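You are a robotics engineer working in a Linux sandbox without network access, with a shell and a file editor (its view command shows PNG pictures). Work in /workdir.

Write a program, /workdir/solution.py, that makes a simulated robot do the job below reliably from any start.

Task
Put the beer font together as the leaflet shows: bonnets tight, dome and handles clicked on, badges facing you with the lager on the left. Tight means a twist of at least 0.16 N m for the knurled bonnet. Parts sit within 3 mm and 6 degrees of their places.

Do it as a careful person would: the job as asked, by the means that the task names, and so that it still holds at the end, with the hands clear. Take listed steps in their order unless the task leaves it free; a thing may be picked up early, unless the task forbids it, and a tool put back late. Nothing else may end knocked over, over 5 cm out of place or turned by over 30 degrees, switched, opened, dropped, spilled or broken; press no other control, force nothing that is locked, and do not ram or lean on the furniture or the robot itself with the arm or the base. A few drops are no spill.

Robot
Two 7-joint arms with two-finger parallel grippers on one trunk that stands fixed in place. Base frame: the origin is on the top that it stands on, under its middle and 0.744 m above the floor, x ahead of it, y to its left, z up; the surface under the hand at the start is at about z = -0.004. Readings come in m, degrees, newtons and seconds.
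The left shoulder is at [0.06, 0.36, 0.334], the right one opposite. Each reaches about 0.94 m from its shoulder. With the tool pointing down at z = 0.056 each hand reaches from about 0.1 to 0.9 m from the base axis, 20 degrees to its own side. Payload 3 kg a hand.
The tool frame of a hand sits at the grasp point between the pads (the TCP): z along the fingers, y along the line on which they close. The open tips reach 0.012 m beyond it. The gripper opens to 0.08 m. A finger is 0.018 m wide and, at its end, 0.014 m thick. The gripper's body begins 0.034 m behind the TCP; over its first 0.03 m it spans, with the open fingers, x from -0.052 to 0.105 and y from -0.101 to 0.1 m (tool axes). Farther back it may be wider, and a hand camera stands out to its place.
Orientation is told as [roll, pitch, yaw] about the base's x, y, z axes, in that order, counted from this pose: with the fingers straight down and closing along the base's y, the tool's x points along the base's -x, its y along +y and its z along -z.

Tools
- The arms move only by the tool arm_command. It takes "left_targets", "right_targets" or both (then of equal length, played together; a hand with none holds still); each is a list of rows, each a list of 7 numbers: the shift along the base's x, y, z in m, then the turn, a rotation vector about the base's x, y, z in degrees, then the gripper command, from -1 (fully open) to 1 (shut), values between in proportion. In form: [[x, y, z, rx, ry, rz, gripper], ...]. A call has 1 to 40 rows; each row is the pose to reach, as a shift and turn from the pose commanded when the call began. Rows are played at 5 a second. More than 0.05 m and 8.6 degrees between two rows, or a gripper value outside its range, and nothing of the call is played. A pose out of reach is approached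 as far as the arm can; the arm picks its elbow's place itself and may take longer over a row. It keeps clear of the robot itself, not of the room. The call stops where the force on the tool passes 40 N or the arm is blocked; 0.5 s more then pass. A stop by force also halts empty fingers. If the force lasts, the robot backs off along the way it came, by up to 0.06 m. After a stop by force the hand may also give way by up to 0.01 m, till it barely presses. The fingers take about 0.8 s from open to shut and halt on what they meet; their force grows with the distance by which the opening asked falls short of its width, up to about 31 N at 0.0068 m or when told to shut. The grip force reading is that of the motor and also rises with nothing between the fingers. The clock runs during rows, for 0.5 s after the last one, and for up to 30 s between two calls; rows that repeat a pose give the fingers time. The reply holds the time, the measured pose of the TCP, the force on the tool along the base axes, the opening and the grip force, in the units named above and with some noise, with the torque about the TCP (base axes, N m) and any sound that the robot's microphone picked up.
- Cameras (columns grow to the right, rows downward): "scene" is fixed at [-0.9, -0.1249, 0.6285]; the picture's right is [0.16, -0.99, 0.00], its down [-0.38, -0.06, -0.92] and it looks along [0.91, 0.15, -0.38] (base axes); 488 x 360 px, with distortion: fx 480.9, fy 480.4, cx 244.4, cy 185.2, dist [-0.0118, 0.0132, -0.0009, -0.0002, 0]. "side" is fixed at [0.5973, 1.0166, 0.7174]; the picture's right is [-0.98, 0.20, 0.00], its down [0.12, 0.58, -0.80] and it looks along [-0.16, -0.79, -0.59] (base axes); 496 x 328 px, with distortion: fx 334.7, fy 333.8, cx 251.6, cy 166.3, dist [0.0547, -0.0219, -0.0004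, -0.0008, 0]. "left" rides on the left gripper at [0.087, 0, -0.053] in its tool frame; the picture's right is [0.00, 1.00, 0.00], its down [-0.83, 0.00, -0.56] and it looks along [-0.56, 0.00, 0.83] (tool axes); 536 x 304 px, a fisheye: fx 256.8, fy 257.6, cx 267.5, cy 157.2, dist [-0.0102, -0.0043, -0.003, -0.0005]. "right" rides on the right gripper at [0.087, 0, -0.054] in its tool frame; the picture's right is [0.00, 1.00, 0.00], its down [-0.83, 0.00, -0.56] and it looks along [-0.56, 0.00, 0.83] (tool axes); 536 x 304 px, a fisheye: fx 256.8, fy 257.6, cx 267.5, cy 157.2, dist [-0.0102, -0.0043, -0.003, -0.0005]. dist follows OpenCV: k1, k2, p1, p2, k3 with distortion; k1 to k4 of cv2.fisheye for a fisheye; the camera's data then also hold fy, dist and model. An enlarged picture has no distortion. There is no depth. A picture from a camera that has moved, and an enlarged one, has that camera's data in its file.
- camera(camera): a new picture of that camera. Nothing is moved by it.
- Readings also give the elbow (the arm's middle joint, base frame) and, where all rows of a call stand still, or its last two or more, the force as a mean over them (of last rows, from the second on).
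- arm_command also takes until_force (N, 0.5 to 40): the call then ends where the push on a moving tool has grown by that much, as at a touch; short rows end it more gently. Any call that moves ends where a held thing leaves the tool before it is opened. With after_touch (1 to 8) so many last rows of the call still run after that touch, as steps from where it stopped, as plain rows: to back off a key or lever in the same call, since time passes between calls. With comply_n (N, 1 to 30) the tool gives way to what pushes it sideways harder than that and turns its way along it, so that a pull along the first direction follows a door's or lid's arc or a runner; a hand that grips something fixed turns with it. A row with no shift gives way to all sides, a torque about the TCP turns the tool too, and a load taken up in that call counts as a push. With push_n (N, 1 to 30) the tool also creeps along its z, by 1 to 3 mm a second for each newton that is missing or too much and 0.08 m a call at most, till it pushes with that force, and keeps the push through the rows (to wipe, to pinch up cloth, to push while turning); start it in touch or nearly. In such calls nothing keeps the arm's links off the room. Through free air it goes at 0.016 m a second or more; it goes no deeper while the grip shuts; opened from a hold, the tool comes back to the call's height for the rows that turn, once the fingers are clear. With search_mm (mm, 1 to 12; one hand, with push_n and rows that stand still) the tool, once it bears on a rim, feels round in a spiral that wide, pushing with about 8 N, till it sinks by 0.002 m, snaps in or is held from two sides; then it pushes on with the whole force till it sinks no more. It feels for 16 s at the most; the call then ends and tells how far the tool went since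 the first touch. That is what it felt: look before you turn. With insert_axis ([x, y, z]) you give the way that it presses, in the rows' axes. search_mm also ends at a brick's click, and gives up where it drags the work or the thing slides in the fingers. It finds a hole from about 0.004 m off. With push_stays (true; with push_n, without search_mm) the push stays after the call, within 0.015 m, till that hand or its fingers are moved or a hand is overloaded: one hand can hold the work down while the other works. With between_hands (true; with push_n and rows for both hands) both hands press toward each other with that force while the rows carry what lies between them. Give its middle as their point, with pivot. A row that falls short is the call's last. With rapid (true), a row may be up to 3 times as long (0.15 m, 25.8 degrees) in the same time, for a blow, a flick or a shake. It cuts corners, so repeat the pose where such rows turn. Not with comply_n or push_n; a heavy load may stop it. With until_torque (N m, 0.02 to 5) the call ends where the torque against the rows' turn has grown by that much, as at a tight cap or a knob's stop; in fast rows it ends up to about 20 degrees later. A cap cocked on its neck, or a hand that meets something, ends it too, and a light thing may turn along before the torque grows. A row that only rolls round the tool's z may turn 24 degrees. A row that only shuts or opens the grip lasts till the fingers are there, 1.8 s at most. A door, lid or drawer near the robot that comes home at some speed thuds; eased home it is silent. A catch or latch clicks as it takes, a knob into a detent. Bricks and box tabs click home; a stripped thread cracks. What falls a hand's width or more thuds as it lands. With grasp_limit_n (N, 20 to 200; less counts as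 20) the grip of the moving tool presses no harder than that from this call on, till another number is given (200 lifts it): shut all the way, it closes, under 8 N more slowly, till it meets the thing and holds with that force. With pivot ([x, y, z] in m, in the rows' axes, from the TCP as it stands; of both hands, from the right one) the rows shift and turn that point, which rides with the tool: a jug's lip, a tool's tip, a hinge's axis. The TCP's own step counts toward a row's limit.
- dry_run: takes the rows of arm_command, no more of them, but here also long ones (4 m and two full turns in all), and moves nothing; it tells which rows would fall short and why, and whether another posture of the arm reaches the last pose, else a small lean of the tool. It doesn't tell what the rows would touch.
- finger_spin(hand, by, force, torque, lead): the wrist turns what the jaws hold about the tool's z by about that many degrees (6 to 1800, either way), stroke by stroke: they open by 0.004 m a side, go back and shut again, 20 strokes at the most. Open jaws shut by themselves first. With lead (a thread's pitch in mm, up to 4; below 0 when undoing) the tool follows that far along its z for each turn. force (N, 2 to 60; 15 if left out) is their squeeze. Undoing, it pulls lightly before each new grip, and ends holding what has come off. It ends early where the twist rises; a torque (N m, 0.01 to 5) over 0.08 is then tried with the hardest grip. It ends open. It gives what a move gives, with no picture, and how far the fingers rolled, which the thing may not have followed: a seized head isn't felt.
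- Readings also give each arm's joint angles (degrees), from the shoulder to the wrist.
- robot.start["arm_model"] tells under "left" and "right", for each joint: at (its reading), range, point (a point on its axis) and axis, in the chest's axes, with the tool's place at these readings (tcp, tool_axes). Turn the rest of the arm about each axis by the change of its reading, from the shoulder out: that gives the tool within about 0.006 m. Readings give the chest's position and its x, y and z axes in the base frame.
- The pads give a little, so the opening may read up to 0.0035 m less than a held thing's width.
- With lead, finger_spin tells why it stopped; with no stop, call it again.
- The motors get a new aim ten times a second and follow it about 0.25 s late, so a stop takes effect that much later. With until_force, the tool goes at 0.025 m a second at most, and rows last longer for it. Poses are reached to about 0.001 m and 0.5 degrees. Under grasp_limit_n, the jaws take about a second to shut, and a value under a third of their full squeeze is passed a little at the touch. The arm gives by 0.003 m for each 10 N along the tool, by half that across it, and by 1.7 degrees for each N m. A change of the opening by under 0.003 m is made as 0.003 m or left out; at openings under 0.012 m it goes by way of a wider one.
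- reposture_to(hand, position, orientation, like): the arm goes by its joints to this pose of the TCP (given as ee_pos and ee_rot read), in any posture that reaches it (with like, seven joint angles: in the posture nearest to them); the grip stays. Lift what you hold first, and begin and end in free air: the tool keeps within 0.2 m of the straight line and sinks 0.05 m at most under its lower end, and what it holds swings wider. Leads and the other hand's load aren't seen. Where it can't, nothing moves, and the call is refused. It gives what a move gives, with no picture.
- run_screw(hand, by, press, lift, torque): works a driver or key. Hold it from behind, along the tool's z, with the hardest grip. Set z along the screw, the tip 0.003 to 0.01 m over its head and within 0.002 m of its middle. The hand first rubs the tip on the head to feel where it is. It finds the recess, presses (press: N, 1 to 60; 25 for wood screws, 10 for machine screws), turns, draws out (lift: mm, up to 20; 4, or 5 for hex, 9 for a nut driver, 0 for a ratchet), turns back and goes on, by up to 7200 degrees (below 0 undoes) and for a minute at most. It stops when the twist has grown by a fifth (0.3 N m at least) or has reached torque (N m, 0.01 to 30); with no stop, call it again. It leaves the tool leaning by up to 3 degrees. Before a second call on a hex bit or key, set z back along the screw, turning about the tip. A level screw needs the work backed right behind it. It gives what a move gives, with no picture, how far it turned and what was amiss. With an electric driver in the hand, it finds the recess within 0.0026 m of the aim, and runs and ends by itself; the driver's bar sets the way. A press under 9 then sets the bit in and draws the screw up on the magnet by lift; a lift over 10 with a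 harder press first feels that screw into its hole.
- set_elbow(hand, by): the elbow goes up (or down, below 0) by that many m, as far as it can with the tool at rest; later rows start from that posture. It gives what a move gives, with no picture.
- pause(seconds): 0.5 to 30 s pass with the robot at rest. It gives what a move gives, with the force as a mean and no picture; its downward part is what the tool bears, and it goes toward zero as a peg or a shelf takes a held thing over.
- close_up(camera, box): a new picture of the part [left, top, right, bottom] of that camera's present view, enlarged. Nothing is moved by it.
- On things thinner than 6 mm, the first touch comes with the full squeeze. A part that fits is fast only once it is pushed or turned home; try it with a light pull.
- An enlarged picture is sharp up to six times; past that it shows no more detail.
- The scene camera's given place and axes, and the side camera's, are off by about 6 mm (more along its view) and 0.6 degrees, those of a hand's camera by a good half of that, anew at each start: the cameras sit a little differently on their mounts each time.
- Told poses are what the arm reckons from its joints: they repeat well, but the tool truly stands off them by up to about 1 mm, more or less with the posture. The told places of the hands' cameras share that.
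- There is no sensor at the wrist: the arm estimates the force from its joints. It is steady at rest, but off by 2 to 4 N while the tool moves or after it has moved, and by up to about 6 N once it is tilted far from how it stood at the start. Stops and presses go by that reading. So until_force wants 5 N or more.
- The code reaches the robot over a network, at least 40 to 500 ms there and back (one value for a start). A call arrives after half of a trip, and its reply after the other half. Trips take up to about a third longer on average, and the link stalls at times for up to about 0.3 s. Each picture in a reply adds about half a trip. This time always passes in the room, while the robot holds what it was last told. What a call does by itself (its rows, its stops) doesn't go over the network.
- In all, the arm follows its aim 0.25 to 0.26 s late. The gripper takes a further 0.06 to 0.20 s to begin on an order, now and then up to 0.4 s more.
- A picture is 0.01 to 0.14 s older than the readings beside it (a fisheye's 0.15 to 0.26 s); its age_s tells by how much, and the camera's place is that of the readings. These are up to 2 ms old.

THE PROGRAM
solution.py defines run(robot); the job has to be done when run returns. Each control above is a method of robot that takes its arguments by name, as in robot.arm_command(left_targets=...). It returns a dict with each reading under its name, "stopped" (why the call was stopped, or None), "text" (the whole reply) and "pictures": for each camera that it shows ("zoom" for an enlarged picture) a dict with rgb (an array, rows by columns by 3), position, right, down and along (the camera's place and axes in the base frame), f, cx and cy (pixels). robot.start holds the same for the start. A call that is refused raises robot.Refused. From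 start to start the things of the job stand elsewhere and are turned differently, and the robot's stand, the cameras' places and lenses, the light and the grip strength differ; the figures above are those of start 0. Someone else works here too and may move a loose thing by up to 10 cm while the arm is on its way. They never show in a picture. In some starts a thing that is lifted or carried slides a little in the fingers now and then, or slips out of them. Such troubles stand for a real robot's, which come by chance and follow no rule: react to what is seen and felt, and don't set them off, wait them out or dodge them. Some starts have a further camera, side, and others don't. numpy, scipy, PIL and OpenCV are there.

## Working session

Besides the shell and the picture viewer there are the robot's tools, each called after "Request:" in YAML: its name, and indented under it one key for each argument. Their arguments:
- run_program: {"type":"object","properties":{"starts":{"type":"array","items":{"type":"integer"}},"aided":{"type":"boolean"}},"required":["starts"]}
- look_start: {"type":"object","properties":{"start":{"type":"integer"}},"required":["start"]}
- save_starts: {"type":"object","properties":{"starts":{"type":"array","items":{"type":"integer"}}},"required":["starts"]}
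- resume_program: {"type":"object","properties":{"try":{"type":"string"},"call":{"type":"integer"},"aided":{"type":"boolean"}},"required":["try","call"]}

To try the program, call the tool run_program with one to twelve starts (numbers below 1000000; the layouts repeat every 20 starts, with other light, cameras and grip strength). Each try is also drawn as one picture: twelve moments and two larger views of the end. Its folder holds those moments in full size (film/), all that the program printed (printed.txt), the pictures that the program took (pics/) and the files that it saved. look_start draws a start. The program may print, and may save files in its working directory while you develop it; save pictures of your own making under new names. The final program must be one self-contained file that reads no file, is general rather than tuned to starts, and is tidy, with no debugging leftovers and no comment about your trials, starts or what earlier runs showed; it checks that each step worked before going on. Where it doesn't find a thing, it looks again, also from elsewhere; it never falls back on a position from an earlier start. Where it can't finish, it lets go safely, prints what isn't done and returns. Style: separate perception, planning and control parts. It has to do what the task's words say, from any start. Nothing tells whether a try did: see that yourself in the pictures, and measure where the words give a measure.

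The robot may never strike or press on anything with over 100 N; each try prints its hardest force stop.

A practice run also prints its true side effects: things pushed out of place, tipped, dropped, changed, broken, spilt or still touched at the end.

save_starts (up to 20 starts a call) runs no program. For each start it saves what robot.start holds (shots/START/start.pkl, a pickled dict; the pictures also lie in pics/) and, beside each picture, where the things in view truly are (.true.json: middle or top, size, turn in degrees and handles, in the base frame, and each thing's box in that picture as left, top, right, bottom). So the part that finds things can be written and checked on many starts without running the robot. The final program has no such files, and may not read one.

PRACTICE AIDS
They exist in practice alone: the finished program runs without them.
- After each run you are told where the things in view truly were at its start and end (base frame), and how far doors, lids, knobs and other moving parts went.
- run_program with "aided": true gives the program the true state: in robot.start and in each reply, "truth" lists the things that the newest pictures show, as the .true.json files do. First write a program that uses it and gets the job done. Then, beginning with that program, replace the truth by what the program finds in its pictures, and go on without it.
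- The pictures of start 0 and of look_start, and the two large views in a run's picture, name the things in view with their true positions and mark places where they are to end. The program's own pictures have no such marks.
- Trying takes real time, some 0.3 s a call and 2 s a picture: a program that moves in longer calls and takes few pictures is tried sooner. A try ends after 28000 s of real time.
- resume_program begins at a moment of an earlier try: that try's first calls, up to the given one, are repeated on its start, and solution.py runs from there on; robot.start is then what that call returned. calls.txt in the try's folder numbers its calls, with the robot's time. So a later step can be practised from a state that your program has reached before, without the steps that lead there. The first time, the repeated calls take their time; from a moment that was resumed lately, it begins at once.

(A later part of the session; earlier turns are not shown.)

```bash
cd /workdir && ls && ls src dev && wc -l src/*.py && cat runs/007_start0/log.txt | head -80
```

```text
dev
pics
runs
shots
solution.py
src
start0
v
dev:
base.py
build.sh
cv.py
d1.pkl
d2.pkl
dbg.py
e1.py
e2.py
e3.py
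e4.py
e5.py
env.sh
lib.py
m1.pkl
m1.py
m2.pkl
m2.py
m3.py
mont.py
st.py
t2.py
t3.py
t4.py
t5.py
tab.py

src:
a_head.py
b_solids.py
c_parts.py
d_view.py
g_kin.py
h_space.py
m_control.py
   95 src/a_head.py
  185 src/b_solids.py
   59 src/c_parts.py
  120 src/d_view.py
  100 src/g_kin.py
  179 src/h_space.py
  132 src/m_control.py
  870 total
   #1 t3/2 repost l  [0.1278, 0.745, 0.491] [-0.2, 0.0, 80.2] F [-0.9, -1.4, -0.9] w 0.0801 0.0 [-77, -30, -2, 125, -1, 85, 1]  
   #2 t7/4 repost r  [0.3306, -0.7136, 0.4709] [-0.3, 0.0, -60.2] F [0.1, -0.4, 1.1] w 0.0801 0.1 [-53, -21, 0, 120, 0, 81, 8]  
   #3 t8/6 repost r  [0.1276, -0.7449, 0.4911] [-0.1, -0.1, -80.1] F [0.5, -1.9, 1.8] w 0.0801 0.1 [-77, -30, -2, 125, -1, 85, 1]  
0 [0.] [[[-17. -13.  -0. 114.  -3. 104.  -7.]]] [0.04]
   #4 t11/8 repost l  [0.4355, 0.4896, 0.4447] [0.0, 24.8, 9.9] F [-2.8, -0.2, -1.8] w 0.0801 0.0 [-17, -13, 0, 114, -3, 104, -8]  
1 [0.] [[[ 17.  10.   0.  87.   1. 108.   2.]]] [0.04]
   #11 t17/14 repost l  [0.5537, 0.2043, 0.4452] [0.0, 24.9, -15.1] F [-1.7, -1.1, -2.5] w 0.0801 0.0 [16, 10, 1, 87, 1, 108, 2]  
2 [0.] [[[ 48.   5.  -0.  93.  -1. 107.  -2.]]] [0.04]
   #18 t22/20 repost l  [0.3958, -0.0027, 0.4449] [0.3, 25.1, -49.9] F [0.0, -0.1, -1.6] w 0.0801 0.1 [41, 5, 7, 93, -2, 107, -2]  
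3 [0.] [[[ 65. -26.   0. 126.   0. 105.   0.]]] [0.04]
   #23 t27/24 repost l  [0.1934, 0.0698, 0.4449] [0.2, 24.8, -65.0] F [0.1, 1.1, -1.7] w 0.0801 0.1 [67, -26, -1, 126, 0, 105, 1]  
   #28 t34/30 repost l  [0.3304, 0.6185, 0.4759] [0.0, 6.2, 43.9] F [-0.4, -1.3, -1.2] w 0.0801 0.0 [-42, -29, -1, 125, 0, 90, 1]  
   #29 t36/31 repost l  [0.1277, 0.7452, 0.4905] [0.1, -0.1, 80.2] F [-0.5, -0.3, -2.0] w 0.0801 0.2 [-78, -30, -2, 125, -1, 85, 1]  
0 [0.] [[[-17. -13.  -0. 114.  -3. 104.  -7.]]] [0.04]
   #30 t39/33 repost r  [0.4344, -0.4894, 0.4461] [0.0, 24.8, -9.9] F [0.9, -1.6, -0.8] w 0.0801 0.0 [-17, -13, 0, 114, -3, 104, -7]  
1 [0.] [[[ 17.  10.  -0.  87.   1. 109.   2.]]] [0.04]
   #37 t44/38 repost r  [0.5532, -0.2052, 0.4458] [0.0, 25.2, 15.2] F [-0.9, -1.7, 0.0] w 0.0801 0.1 [17, 10, 0, 87, 1, 109, 2]  
2 [0.] [[[ 48.   5.  -0.  93.  -1. 107.  -2.]]] [0.04]
   #44 t50/44 repost r  [0.3958, 0.0023, 0.4457] [-0.2, 24.9, 49.8] F [-0.1, 0.7, 0.7] w 0.0801 0.1 [41, 5, 7, 93, -2, 107, -2]  
3 [0.] [[[ 65. -26.  -0. 126.   0. 105.   0.]]] [0.04]
   #49 t55/48 repost r  [0.1929, -0.0704, 0.4459] [0.1, 25.0, 65.1] F [0.3, 0.1, 0.0] w 0.0801 0.0 [67, -26, -1, 126, 0, 105, 1]  
   #54 t62/53 repost r  [0.3307, -0.6189, 0.4761] [0.3, 6.3, -43.5] F [0.0, 0.1, 0.4] w 0.0801 0.1 [-42, -29, -1, 125, 0, 90, 0]  
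   #55 t64/55 repost r  [0.1277, -0.7449, 0.4911] [0.2, 0.0, -79.9] F [0.3, -0.7, 1.4] w 0.0801 0.1 [-78, -30, -2, 125, -1, 85, 1]  
```

```bash
cd /workdir && cat src/a_head.py src/b_solids.py src/c_parts.py
```

```text
"""Assembles the beer font in the order of its leaflet.

The file has five parts: geometry, shapes, perception, planning and control, then the job.
Lengths are in metres and angles in degrees, but for the shapes, which are drawn in millimetres.
"""
import itertools
import math

import cv2
import numpy as np
from scipy import ndimage
from scipy.sparse.csgraph import dijkstra
from scipy.spatial.distance import cdist
from scipy.spatial.transform import Rotation

MM = 0.001
UP = np.array([0.0, 0.0, 1.0])
DOWNWARD = np.diag([-1.0, 1, -1, 1])


# ======================================================================================
# Geometry
# ======================================================================================

def shift(x, y=None, z=None):
    """A pure translation, as a 4 x 4 pose."""
    pose = np.eye(4)
    pose[:3, 3] = x if y is None else (x, y, z)
    return pose


def turn(axis, degrees):
    """A pure rotation about a named or given axis, as a 4 x 4 pose."""
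    if isinstance(axis, str):
        axis = np.eye(3)["xyz".index(axis)]
    pose = np.eye(4)
    pose[:3, :3] = cv2.Rodrigues(unit(np.asarray(axis, float)) * math.radians(degrees))[0]
    return pose


def inverse(pose):
    result = np.eye(4)
    result[:3, :3] = pose[:3, :3].T
    result[:3, 3] = -pose[:3, :3].T @ pose[:3, 3]
    return result


def apply(pose, points):
    return np.asarray(points, float) @ pose[:3, :3].T + pose[:3, 3]


def length(vectors):
    return np.linalg.norm(vectors, axis=-1)


def unit(vectors):
    return vectors / np.maximum(length(vectors), 1e-12)[..., None]


def nudged(pose, step):
    """The pose shifted by step[:3] and turned about its own origin by step[3:6] (radians)."""
    result = pose.copy()
    result[:3, :3] = cv2.Rodrigues(np.array(step[3:6], float))[0] @ pose[:3, :3]
    result[:3, 3] += step[:3]
    return result


def difference(start, end):
    """The step for which nudged(start, step) is end."""
    spin = Rotation.from_matrix(end[:3, :3] @ start[:3, :3].T).as_rotvec()
    return np.concatenate([end[:3, 3] - start[:3, 3], spin])


def angle_between(a, b):
    return math.degrees(math.acos(np.clip(unit(a) @ unit(b), -1, 1)))


def heading(vector):
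    return math.degrees(math.atan2(vector[1], vector[0]))


def wrapped(degrees):
    return (degrees + 180) % 360 - 180


def lattice(*axes):
    """Every combination of the given values, one to a row."""
    return np.stack(np.meshgrid(*axes, indexing="ij"), -1).reshape(-1, len(axes)).astype(float)


def span(reach, step):
    """Evenly spaced values from -reach to reach, zero among them."""
    count = int(round(reach / step))
    return np.arange(-count, count + 1) * step


# ======================================================================================
# Shapes
# ======================================================================================

def line_points(a, b, spacing):
    """Points along a straight edge, with the edge's direction at each."""
    count = int(round(length(b - a) / spacing))
    points = a + ((np.arange(count) + 0.5) / max(count, 1))[:, None] * (b - a)
    return points, np.tile(unit(b - a), (count, 1))


class Lathe:
    """A body of revolution about z, from (radius, height) pairs. Rings are visible creases."""

    def __init__(self, profile, rings=(), pose=None, outlined=True):
        self.profile = np.array(profile, float)
        self.rings = rings
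        self.pose = np.eye(4) if pose is None else pose
        self.outlined = outlined
        self.cones = [(*a, *b) for a, b in zip(self.profile, self.profile[1:]) if b[1] > a[1]]

    @staticmethod
    def circle(radius, height, spacing):
        angles = np.linspace(0, 2 * math.pi, max(12, int(2 * math.pi * radius / spacing)), False)
        outward = np.stack([np.cos(angles), np.sin(angles), 0 * angles], 1)
        return outward * radius + height * UP, np.cross(UP, outward), outward

    def edges(self, eye, spacing):
        """Yields the points and directions of the edges that may show from the eye."""
        for radius, height in self.rings:
            yield self.circle(radius, height, spacing)[:2]
        if not self.outlined:
            return
        closed = np.vstack([[0, self.profile[0, 1]], self.profile, [0, self.profile[-1, 1]]])
        for before, corner, after in zip(closed, closed[1:], closed[2:]):
            if corner[0] > 0 and tuple(corner) not in self.rings:
                points, along, outward = self.circle(*corner, spacing)
                faces = [((outward * side[1] - UP * side[0]) * (eye - points)).sum(1) > 0
                         for side in (corner - before, after - corner)]
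                yield points[faces[0] != faces[1]], along[faces[0] != faces[1]]
        for r0, z0, r1, z1 in self.cones:
            cosine = (r0 + (r1 - r0) * (eye[2] - z0) / (z1 - z0)) / max(length(eye[:2]), 1e-6)
            for sign in (-1, 1) if abs(cosine) < 1 else ():
                angle = math.atan2(eye[1], eye[0]) + sign * math.acos(cosine)
                outward = np.array([math.cos(angle), math.sin(angle), 0])
                yield line_points(outward * r0 + UP * z0, outward * r1 + UP * z1, spacing)

    def hides(self, points, eye, skin):
        """Which points have this body, grown by skin, between them and the eye."""
        hidden = np.zeros(len(points), bool)
        ray = eye - points
        rise = np.where(np.abs(ray[:, 2]) < 1e-9, 1e-9, ray[:, 2])
        for r0, z0, r1, z1 in self.cones:
            ends = (np.array([[z0 - skin], [z1 + skin]]) - points[:, 2]) / rise
            first, last = np.maximum(ends.min(0), 0), np.minimum(ends.max(0), 1)
            slope = (r1 - r0) / (z1 - z0)
            radius, growth = r0 + skin + slope * (points[:, 2] - z0), slope * rise
            a = (ray[:, :2] ** 2).sum(1) - growth ** 2
            b = (ray[:, :2] * points[:, :2]).sum(1) - radius * growth
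            c = (points[:, :2] ** 2).sum(1) - radius ** 2
            for t in (first, last, np.clip(-b / np.maximum(a, 1e-9), first, last)):
                hidden |= (first < last) & (a * t * t + 2 * b * t + c < 0)
        return hidden

    def distance(self, points):
        radius, height = length(points[:, :2]), points[:, 2]
        nearest = np.full(len(points), np.inf)
        for r0, z0, r1, z1 in self.cones:
            level = np.clip(height, z0, z1)
            aside = np.maximum(radius - r0 - (r1 - r0) * (level - z0) / (z1 - z0), 0)
            nearest = np.minimum(nearest, np.hypot(aside, height - level))
        return nearest

    def corners(self):
        radius = self.profile[:, 0].max()
        return lattice((-radius, radius), (-radius, radius), self.profile[[0, -1], 1])

    def surface(self, spacing):
        levels = [np.linspace((r0, z0), (r1, z1), int((z1 - z0) / spacing) + 2)
                  for r0, z0, r1, z1 in self.cones]
        return np.vstack([self.circle(*level, spacing)[0]
                          for level in np.unique(np.vstack(levels), axis=0)])


class Block:
    """A box between two values on each axis. With rim, the edges of its top always show."""

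    def __init__(self, xs, ys, zs, rim=False, pose=None, outlined=True):
        self.bounds = np.sort(np.array([xs, ys, zs], float), 1).T
        self.rim = rim
        self.pose = np.eye(4) if pose is None else pose
        self.outlined = outlined

    def edges(self, eye, spacing):
        facing = np.array([eye < self.bounds[0], eye > self.bounds[1]])
        for (along, u, v), i, j in itertools.product(((0, 1, 2), (1, 0, 2), (2, 0, 1)),
                                                     (0, 1), (0, 1)):
            on_rim = self.rim and along != 2 and j == 1
            if on_rim or (self.outlined and facing[i, u] != facing[j, v]):
                ends = self.bounds.copy()
                ends[:, u], ends[:, v] = self.bounds[i, u], self.bounds[j, v]
                yield line_points(ends[0], ends[1], spacing)

    def hides(self, points, eye, skin):
        ray = eye - points
        grown = self.bounds + np.array([[-skin], [skin]])
        ends = (grown[:, None] - points) / np.where(np.abs(ray) < 1e-9, 1e-9, ray)
        return np.maximum(ends.min(0).max(1), 0) < np.minimum(ends.max(0).min(1), 1)

    def distance(self, points):
        return length(points - np.clip(points, *self.bounds))

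    def corners(self):
        return lattice(*self.bounds.T)

    def surface(self, spacing):
        points = lattice(*(np.linspace(a, b, int((b - a) / spacing) + 2) for a, b in self.bounds.T))
        return points[(points[:, None] == self.bounds).any((1, 2))]


class Thing:
    """A list of solids at a pose in the room and at some scale."""

    def __init__(self, kind, solids, pose, scale=1.0):
        self.kind, self.solids, self.pose, self.scale = kind, solids, pose, scale

    @property
    def origin(self):
        return self.pose[:3, 3]

    @property
    def axis(self):
        return self.pose[:3, 2]

    def at(self, pose, scale=None):
        return Thing(self.kind, self.solids, pose, scale or self.scale)

    def point(self, *drawn):
        """Where points of the drawing lie in the room."""
        drawn = np.array(drawn[0] if len(drawn) == 1 else drawn, float)
        return apply(self.pose, drawn * self.scale * MM)

    def frame(self, x, y, z):
        return self.pose @ shift(np.array([x, y, z]) * self.scale * MM)

    def drawn(self, points):
        """Where points of the room lie in the drawing."""
        return apply(inverse(self.pose), points) / (self.scale * MM)

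    def corners(self):
        return self.point(np.vstack([apply(s.pose, s.corners()) for s in self.solids]))

    def surface(self, spacing):
        return self.point(np.vstack([apply(s.pose, s.surface(spacing / MM)) for s in self.solids]))

    def ball(self):
        """The middle and radius of a ball that holds the thing."""
        corners = self.corners()
        middle = (corners.min(0) + corners.max(0)) / 2
        return middle, length(corners - middle).max()

    def distance(self, points):
        drawn = self.drawn(points)
        return np.min([s.distance(apply(inverse(s.pose), drawn)) for s in self.solids],
                      0) * self.scale * MM

    def hides(self, points, eye, skin=-0.1):
        drawn, eye = self.drawn(points), self.drawn(eye)
        return np.any([s.hides(apply(inverse(s.pose), drawn), apply(inverse(s.pose), eye), skin)
                       for s in self.solids], 0)

    def outline(self, eye, spacing, others=()):
        """The points and directions of the edges that show from the eye."""
        points, along = [np.zeros((0, 3))], [np.zeros((0, 3))]
        for solid in self.solids:
            for edge in solid.edges(apply(inverse(solid.pose), self.drawn(eye)), spacing / MM):
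                points.append(self.point(apply(solid.pose, edge[0])))
                along.append(edge[1] @ (self.pose @ solid.pose)[:3, :3].T)
        points, along = np.vstack(points), np.vstack(along)
        hidden = self.hides(points, eye)
        for other in others:
            hidden |= other.hides(points, eye, skin=0.5)
        return points[~hidden], along[~hidden]


# The font stands on the origin of its drawing. Its taps point along -x, and +y is on the left.
SIDES = {"left": 1, "right": -1}
PLATE_TOP, COLUMN_TOP, SLOT_TOP, TAP_TOP = 5.0, 234.0, 222.0, 211.7
TRAY_X, TAP_X, TAP_Y = -105.0, -75.0, 62.0


def tap_shape(pose=None):
    return Lathe([(5.5, 138), (8.4, 180), (14, 180), (14, 201.4), (12, 201.4), (12, TAP_TOP)],
                 [(12, TAP_TOP), (9.9, TAP_TOP), (14, 201.4)], pose)


def font_shape():
    solids = [Block((-165, 45), (-110, 110), (0.3, 4.5)),
              Block((TRAY_X - 49, TRAY_X + 49), (-94, 94), (4.5, 11), outlined=False),
              Lathe([(36, 5), (36, 10), (25, 18), (25, COLUMN_TOP)],
                    [(25, COLUMN_TOP), (21.9, COLUMN_TOP)]),
              Lathe([(17, -100), (19, -98), (19, 98), (17, 100)],
                    pose=shift(0, 0, 190) @ turn("x", 90))]
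    for side in SIDES.values():
        solids += [Block((-7.6, 7.6), (side * 32.4, side * 91.6), (205, SLOT_TOP)),
                   tap_shape(shift(TAP_X, side * TAP_Y, 0)),
                   Lathe([(8, TAP_X), (8, 0)], pose=shift(0, side * TAP_Y, 190) @ turn("y", 90))]
        solids += [Lathe([(3.5, 5), (3.5, 6.4)], [(3.5, 6.4)], shift(x, side * 95, 0), False)
                   for x in (-35, 30)]
    return solids


SHAPES = {
    "font": font_shape(),
}

# The hand is drawn in the tool frame.
HAND_BODY = [Block((-23, 23), (-101, 101), (-65, -34)), Block((-32, 32), (-101, 101), (-145, -65)),
             Block((-52, -23), (-18, 18), (-92, -50)), Block((72, 112), (-16, 16), (-98, -48)),
             Block((32, 72), (-8, 8), (-112, -75))]
PAD_MIDDLE, PAD_HALF = 3.2, 8.8


def finger_shape(opening):
    half = opening / MM / 2
    return [Block((-x, x), (side * (half + inner), side * (half + outer)), zs)
            for side in (1, -1)
            for x, inner, outer, zs in ((PAD_HALF, 0, 14, (-5.6, 12)), (10, 6, 20, (-16, -5.6)),
                                        (10.5, 11, 27, (-34, -16)))]


def stand_shape():
    """The fixed parts of the robot, in the base frame: its mast and the feet of its arms."""
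    solids = [Lathe([(58, -12), (58, 60), (45, 60), (45, 95)], pose=shift(-15, 0, 0)),
              Block((-140, 62), (-32, 32), (88, 120)),
              Lathe([(27, 0), (27, 900)], pose=shift(-24, 0, 100) @ turn("y", -11))]
    for side in SIDES.values():
        foot = shift(60, side * 360, 0)
        solids += [Block((-150, 97), (-93, 93), (-12, 1), pose=foot),
                   Block((-155, -20), (-92, 92), (0, 75), pose=foot),
                   Lathe([(82, 0), (74, 50), (60, 140), (58, 215)], pose=foot)]
    return solids
```

```bash
cd /workdir && cat src/d_view.py src/g_kin.py
```

```text
# ======================================================================================
# Perception
# ======================================================================================

def sample(image, pixels):
    """The image's values at the pixels, which may be an array of any shape."""
    flat = np.ascontiguousarray(pixels, np.float32).reshape(-1, 2)
    padded = np.resize(flat, (len(flat) // 1024 + 1, 1024, 2))
    values = cv2.remap(image, padded, None, cv2.INTER_LINEAR, borderMode=cv2.BORDER_REPLICATE)
    values = values.reshape(-1, *image.shape[2:])[:len(flat)]
    return values.reshape(*pixels.shape[:-1], *image.shape[2:])


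class View:
    """An enlarged picture, which is free of distortion, with the pose of its camera."""

    def __init__(self, picture, camera, hand=()):
        self.rgb = picture["rgb"]
        self.focal = picture["f"]
        self.centre = np.array([picture["cx"], picture["cy"]])
        self.told = shift(picture["position"])
        axes = np.column_stack([picture["right"], picture["down"], picture["along"]])
        self.told[:3, :3] = Rotation.from_matrix(axes).as_matrix()
        self.camera = camera
        self.hand = list(hand)
        self.levels, self.fields = [], {}

    @property
    def pose(self):
        return self.told @ self.camera.correction

    @property
    def eye(self):
        return self.pose[:3, 3]

    def project(self, points):
        local = apply(inverse(self.pose), points)
        return self.centre + self.focal * local[..., :2] / np.maximum(local[..., 2:], 1e-4)

    def rays(self, pixels):
        flat = (np.asarray(pixels, float) - self.centre) / self.focal
        return np.concatenate([flat, np.ones_like(flat[..., :1])], -1) @ self.pose[:3, :3].T

    def at_height(self, pixels, height):
        rays = self.rays(pixels)
        return self.eye + rays * ((height - self.eye[2]) / np.minimum(rays[..., 2:], -1e-3))

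    def contains(self, pixels, border=3):
        size = np.array(self.rgb.shape[1::-1])
        return ((pixels >= border) & (pixels <= size - 1 - border)).all(-1)

    def pixel_size(self, point):
        return max(apply(inverse(self.pose), point)[2], 0.03) / self.focal

    def normals(self, points, along):
        """The unit normals, in the picture, of edges through the points."""
        step = unit(self.project(points + along * 1e-4) - self.project(points))
        return np.stack([-step[:, 1], step[:, 0]], 1)

    def level(self, index):
        """The picture halved so many times, its dark tones stretched."""
        if not self.levels:
            tones = 26 * np.sqrt(self.rgb.astype(np.float32) + 20)
            self.levels.append(cv2.GaussianBlur(tones, (0, 0), 0.7))
        while len(self.levels) <= index:
            self.levels.append(cv2.pyrDown(self.levels[-1]))
        return self.levels[index]

    def field(self, index):
        """For each pixel of a level the doubled direction of its edge, as long as it is clear."""
        if index not in self.fields:
            dx = cv2.Scharr(self.level(index), cv2.CV_32F, 1, 0, scale=1 / 32)
            dy = cv2.Scharr(self.level(index), cv2.CV_32F, 0, 1, scale=1 / 32)
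            xx, yy, xy = (dx * dx).sum(2), (dy * dy).sum(2), (dx * dy).sum(2)
            floor = 8 + 2 * np.median(xx + yy) + 0.5 * cv2.GaussianBlur(xx + yy, (0, 0), 3)
            self.fields[index] = np.dstack([xx - yy, 2 * xy]) / (xx + yy + floor)[..., None]
        return self.fields[index]

    def agreement(self, points, along, offsets, tolerance):
        """How well the picture has an edge at each point, for each offset; 0 outside it."""
        index = int(np.clip(math.log2(tolerance / self.pixel_size(points.mean(0))) + 0.5, 0, 5))
        normals = self.normals(points, along)
        wanted = np.stack([normals[:, 0] ** 2 - normals[:, 1] ** 2, 2 * normals.prod(1)], 1)
        pixels = self.project(points + offsets[:, None])
        found = sample(self.field(index), pixels / 2 ** index)
        return (found * wanted).sum(-1) * self.contains(pixels)

    def snap(self, points, along, reach):
        """Finds the picture's edge near each point: its pixel, its normal and a weight."""
        reach = max(reach / self.pixel_size(points.mean(0)), 2.0)
        index = int(np.clip(math.log2(reach / 5), 0, 4))
        stride = 2 ** index
        steps = span(reach / stride + 2, 1.0)
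        pixels, normals = self.project(points), self.normals(points, along)
        across = pixels[:, None] / stride + steps[:, None] * normals[:, None]
        sideways = span(2, 1.0)[:, None, None, None] * (normals[:, None, ::-1] * [1, -1])
        colours = sample(self.level(index), across + sideways).mean(0)
        slope = length(colours[:, 2:] - colours[:, :-2]) / 2
        before, here, after = slope[:, :-2], slope[:, 1:-1], slope[:, 2:]
        nearness = np.exp(-(steps[2:-2] * stride / reach) ** 2)
        merit = np.where((here >= before) & (here > after), here * nearness, 0)
        pick = np.arange(len(points)), merit.argmax(1)
        before, here, after = before[pick], here[pick], after[pick]
        fine = np.clip(0.5 * (after - before) / np.maximum(2 * here - before - after, 1e-6), -1, 1)
        found = pixels + ((steps[2:-2][pick[1]] + fine) * stride)[:, None] * normals
        weight = (merit[pick] > 0) * here ** 2 / (here ** 2 + 36) * self.contains(found)
        return found, normals, weight

    def edge_planes(self, points, along, reach):
        """The planes through the eye and the edges found near the points, with weights."""
        found, normals, weight = self.snap(points, along, reach)
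        planes = np.cross(self.rays(found), self.rays(found + normals[:, ::-1] * [1, -1]))
        return unit(planes), weight

    def outline(self, thing, spacing, others=()):
        points, along = thing.outline(self.eye, spacing, [*others, *self.hand])
        inside = self.contains(self.project(points))
        return points[inside], along[inside]


# ======================================================================================
# Planning
# ======================================================================================

# For each link: offset along x, offset along z and twist, and balls (x, y, z, radius) that hold it.
LINKS = [
    ((0, 0, 0), [(0, -75, 0, 57), (0, -30, 0, 60), (0, -25, -60, 58), (0, 0, -120, 60)]),
    ((0, 0, -90), [(0, 0, 30, 60), (0, 0, 75, 57), (0, -60, 25, 58), (0, -120, 0, 60),
                   (0, -170, 0, 58)]),
    ((0, 316, 90), [(0, 0, -100, 58), (20, 10, -55, 55), (82, 60, 0, 54), (82, 20, 0, 54)]),
    ((82.5, 0, 90), [(0, 0, 20, 54), (0, 0, 60, 54), (-82, 100, 0, 58), (-60, 55, 10, 55)]),
    ((-82.5, 384, -90), [(0, 0, -220, 58), (0, 35, -175, 50), (0, 70, -125, 36), (0, 85, -70, 36),
                         (0, 82, 0, 50), (0, 35, 0, 52)]),
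    ((0, 0, 90), [(0, 0, 5, 52), (45, 5, 0, 52), (88, 35, 0, 50), (88, -10, 0, 50)]),
    ((88, 0, 90), [(0, 0, 70, 48)]),
]
JOINT_SIGNS = np.array([1, 1, 1, -1, 1, -1, 1])
JOINT_ZEROS = np.array([0, 0, 0, 0, 0, 180, 45])
JOINT_LEVERS = np.array([0.6, 0.6, 0.5, 0.5, 0.3, 0.3, 0.15])
FLANGE_TO_TOOL = shift(0, 0, 0.207) @ turn("z", 135)
PARKED = np.array([-80.0, -30, 0, 125, 0, 85, 0])


class Kinematics:
    """Postures of one arm, many at a time. The left arm is the mirror image of the right one."""

    def __init__(self, side, start):
        model = start["arm_model"][side]
        self.limits = np.array(model["range"], float).T + [[3], [-3]]
        self.shoulder = np.add(start["chest position"], model["point"][0])
        self.mirror = np.diag([1.0, -SIDES[side], 1, 1])
        self.base = shift(self.shoulder) @ self.mirror
        self.offsets = [turn("x", twist) @ shift(x * MM, 0, z * MM) for (x, z, twist), _ in LINKS]
        self.link_balls = [np.array(balls) * MM for _, balls in LINKS]
        self.radii = np.concatenate(self.link_balls)[:, 3]
        self.ball_link = np.repeat(np.arange(7), [len(balls) for balls in self.link_balls])

    def frames(self, postures):
        """The pose of each link and, last, that of the tool."""
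        angles = np.radians(np.atleast_2d(postures) * JOINT_SIGNS + JOINT_ZEROS)
        frames, spin = [self.base], np.tile(np.eye(4), (len(angles), 1, 1))
        for offset, angle in zip(self.offsets, angles.T):
            spin[:, 0, 0] = spin[:, 1, 1] = np.cos(angle)
            spin[:, 1, 0], spin[:, 0, 1] = np.sin(angle), -np.sin(angle)
            frames.append(frames[-1] @ offset @ spin)
        return np.stack([*frames[1:], frames[-1] @ FLANGE_TO_TOOL @ self.mirror], 1)

    def tool(self, postures):
        return self.frames(postures)[:, -1]

    def balls(self, frames):
        return np.concatenate([carried(frames[:, link], balls[:, :3])
                               for link, balls in enumerate(self.link_balls)], 1)

    def solve(self, poses, seeds, rounds=30):
        """The postures near the seeds that reach the poses, and which of them truly do."""
        postures, solved = np.clip(seeds, *self.limits), np.zeros(len(poses), bool)
        for _ in range(rounds):
            busy = np.flatnonzero(~solved)
            if not len(busy):
                break
            frames = self.frames(postures[busy])
            tool, goal = frames[:, -1], poses[busy]
            spin = Rotation.from_matrix(goal[:, :3, :3] @ tool[:, :3, :3].swapaxes(1, 2))
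            error = np.hstack([goal[:, :3, 3] - tool[:, :3, 3], 0.25 * spin.as_rotvec()])
            axes = frames[:, :7, :3, 2] * (JOINT_SIGNS * self.mirror[1, 1])[:, None]
            levers = tool[:, None, :3, 3] - frames[:, :7, :3, 3]
            effect = np.concatenate([np.cross(axes, levers), 0.25 * axes], 2)
            damping = (1e-5 + 0.1 * (error ** 2).sum(1))[:, None, None] * np.eye(6)
            for _ in range(2):
                pull = np.linalg.solve(effect.swapaxes(1, 2) @ effect + damping, error[..., None])
                wanted = postures[busy] + np.degrees(effect @ pull)[..., 0]
                allowed = np.clip(wanted, *self.limits)
                effect[(allowed != wanted) & (allowed == postures[busy])] = 0
            postures[busy] = allowed
            solved[busy] = length(error) < 3e-4
        return postures, solved

    def seeds(self, poses, lean):
        """Postures that point at the poses, the elbow leaning aside by about that angle."""
        local = np.linalg.inv(self.base) @ poses
        wrist = local[:, :3, 3] - 0.2 * local[:, :3, 2]
        postures = np.tile([-lean, 25 if lean else 0, lean, 135, -lean / 2, 55, 0], (len(poses), 1))
        postures[:, 0] += np.degrees(np.arctan2(wrist[:, 1], wrist[:, 0]))
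        rest = self.tool(postures)[:, :3, :3].swapaxes(1, 2) @ poses[:, :3, :3]
        roll = np.degrees(np.arctan2(rest[:, 1, 0] - rest[:, 0, 1], rest[:, 0, 0] + rest[:, 1, 1]))
        middle = self.limits[:, 6].mean()
        postures[:, 6] = middle + wrapped(roll - middle)
        return postures

    def slack(self, postures):
        """How far the joint nearest to its end is from it."""
        return np.minimum(postures - self.limits[0], self.limits[1] - postures).min(-1)


def carried(poses, points):
    """The points as carried by each of the poses."""
    return points @ poses[:, :3, :3].swapaxes(1, 2) + poses[:, None, :3, 3]
```

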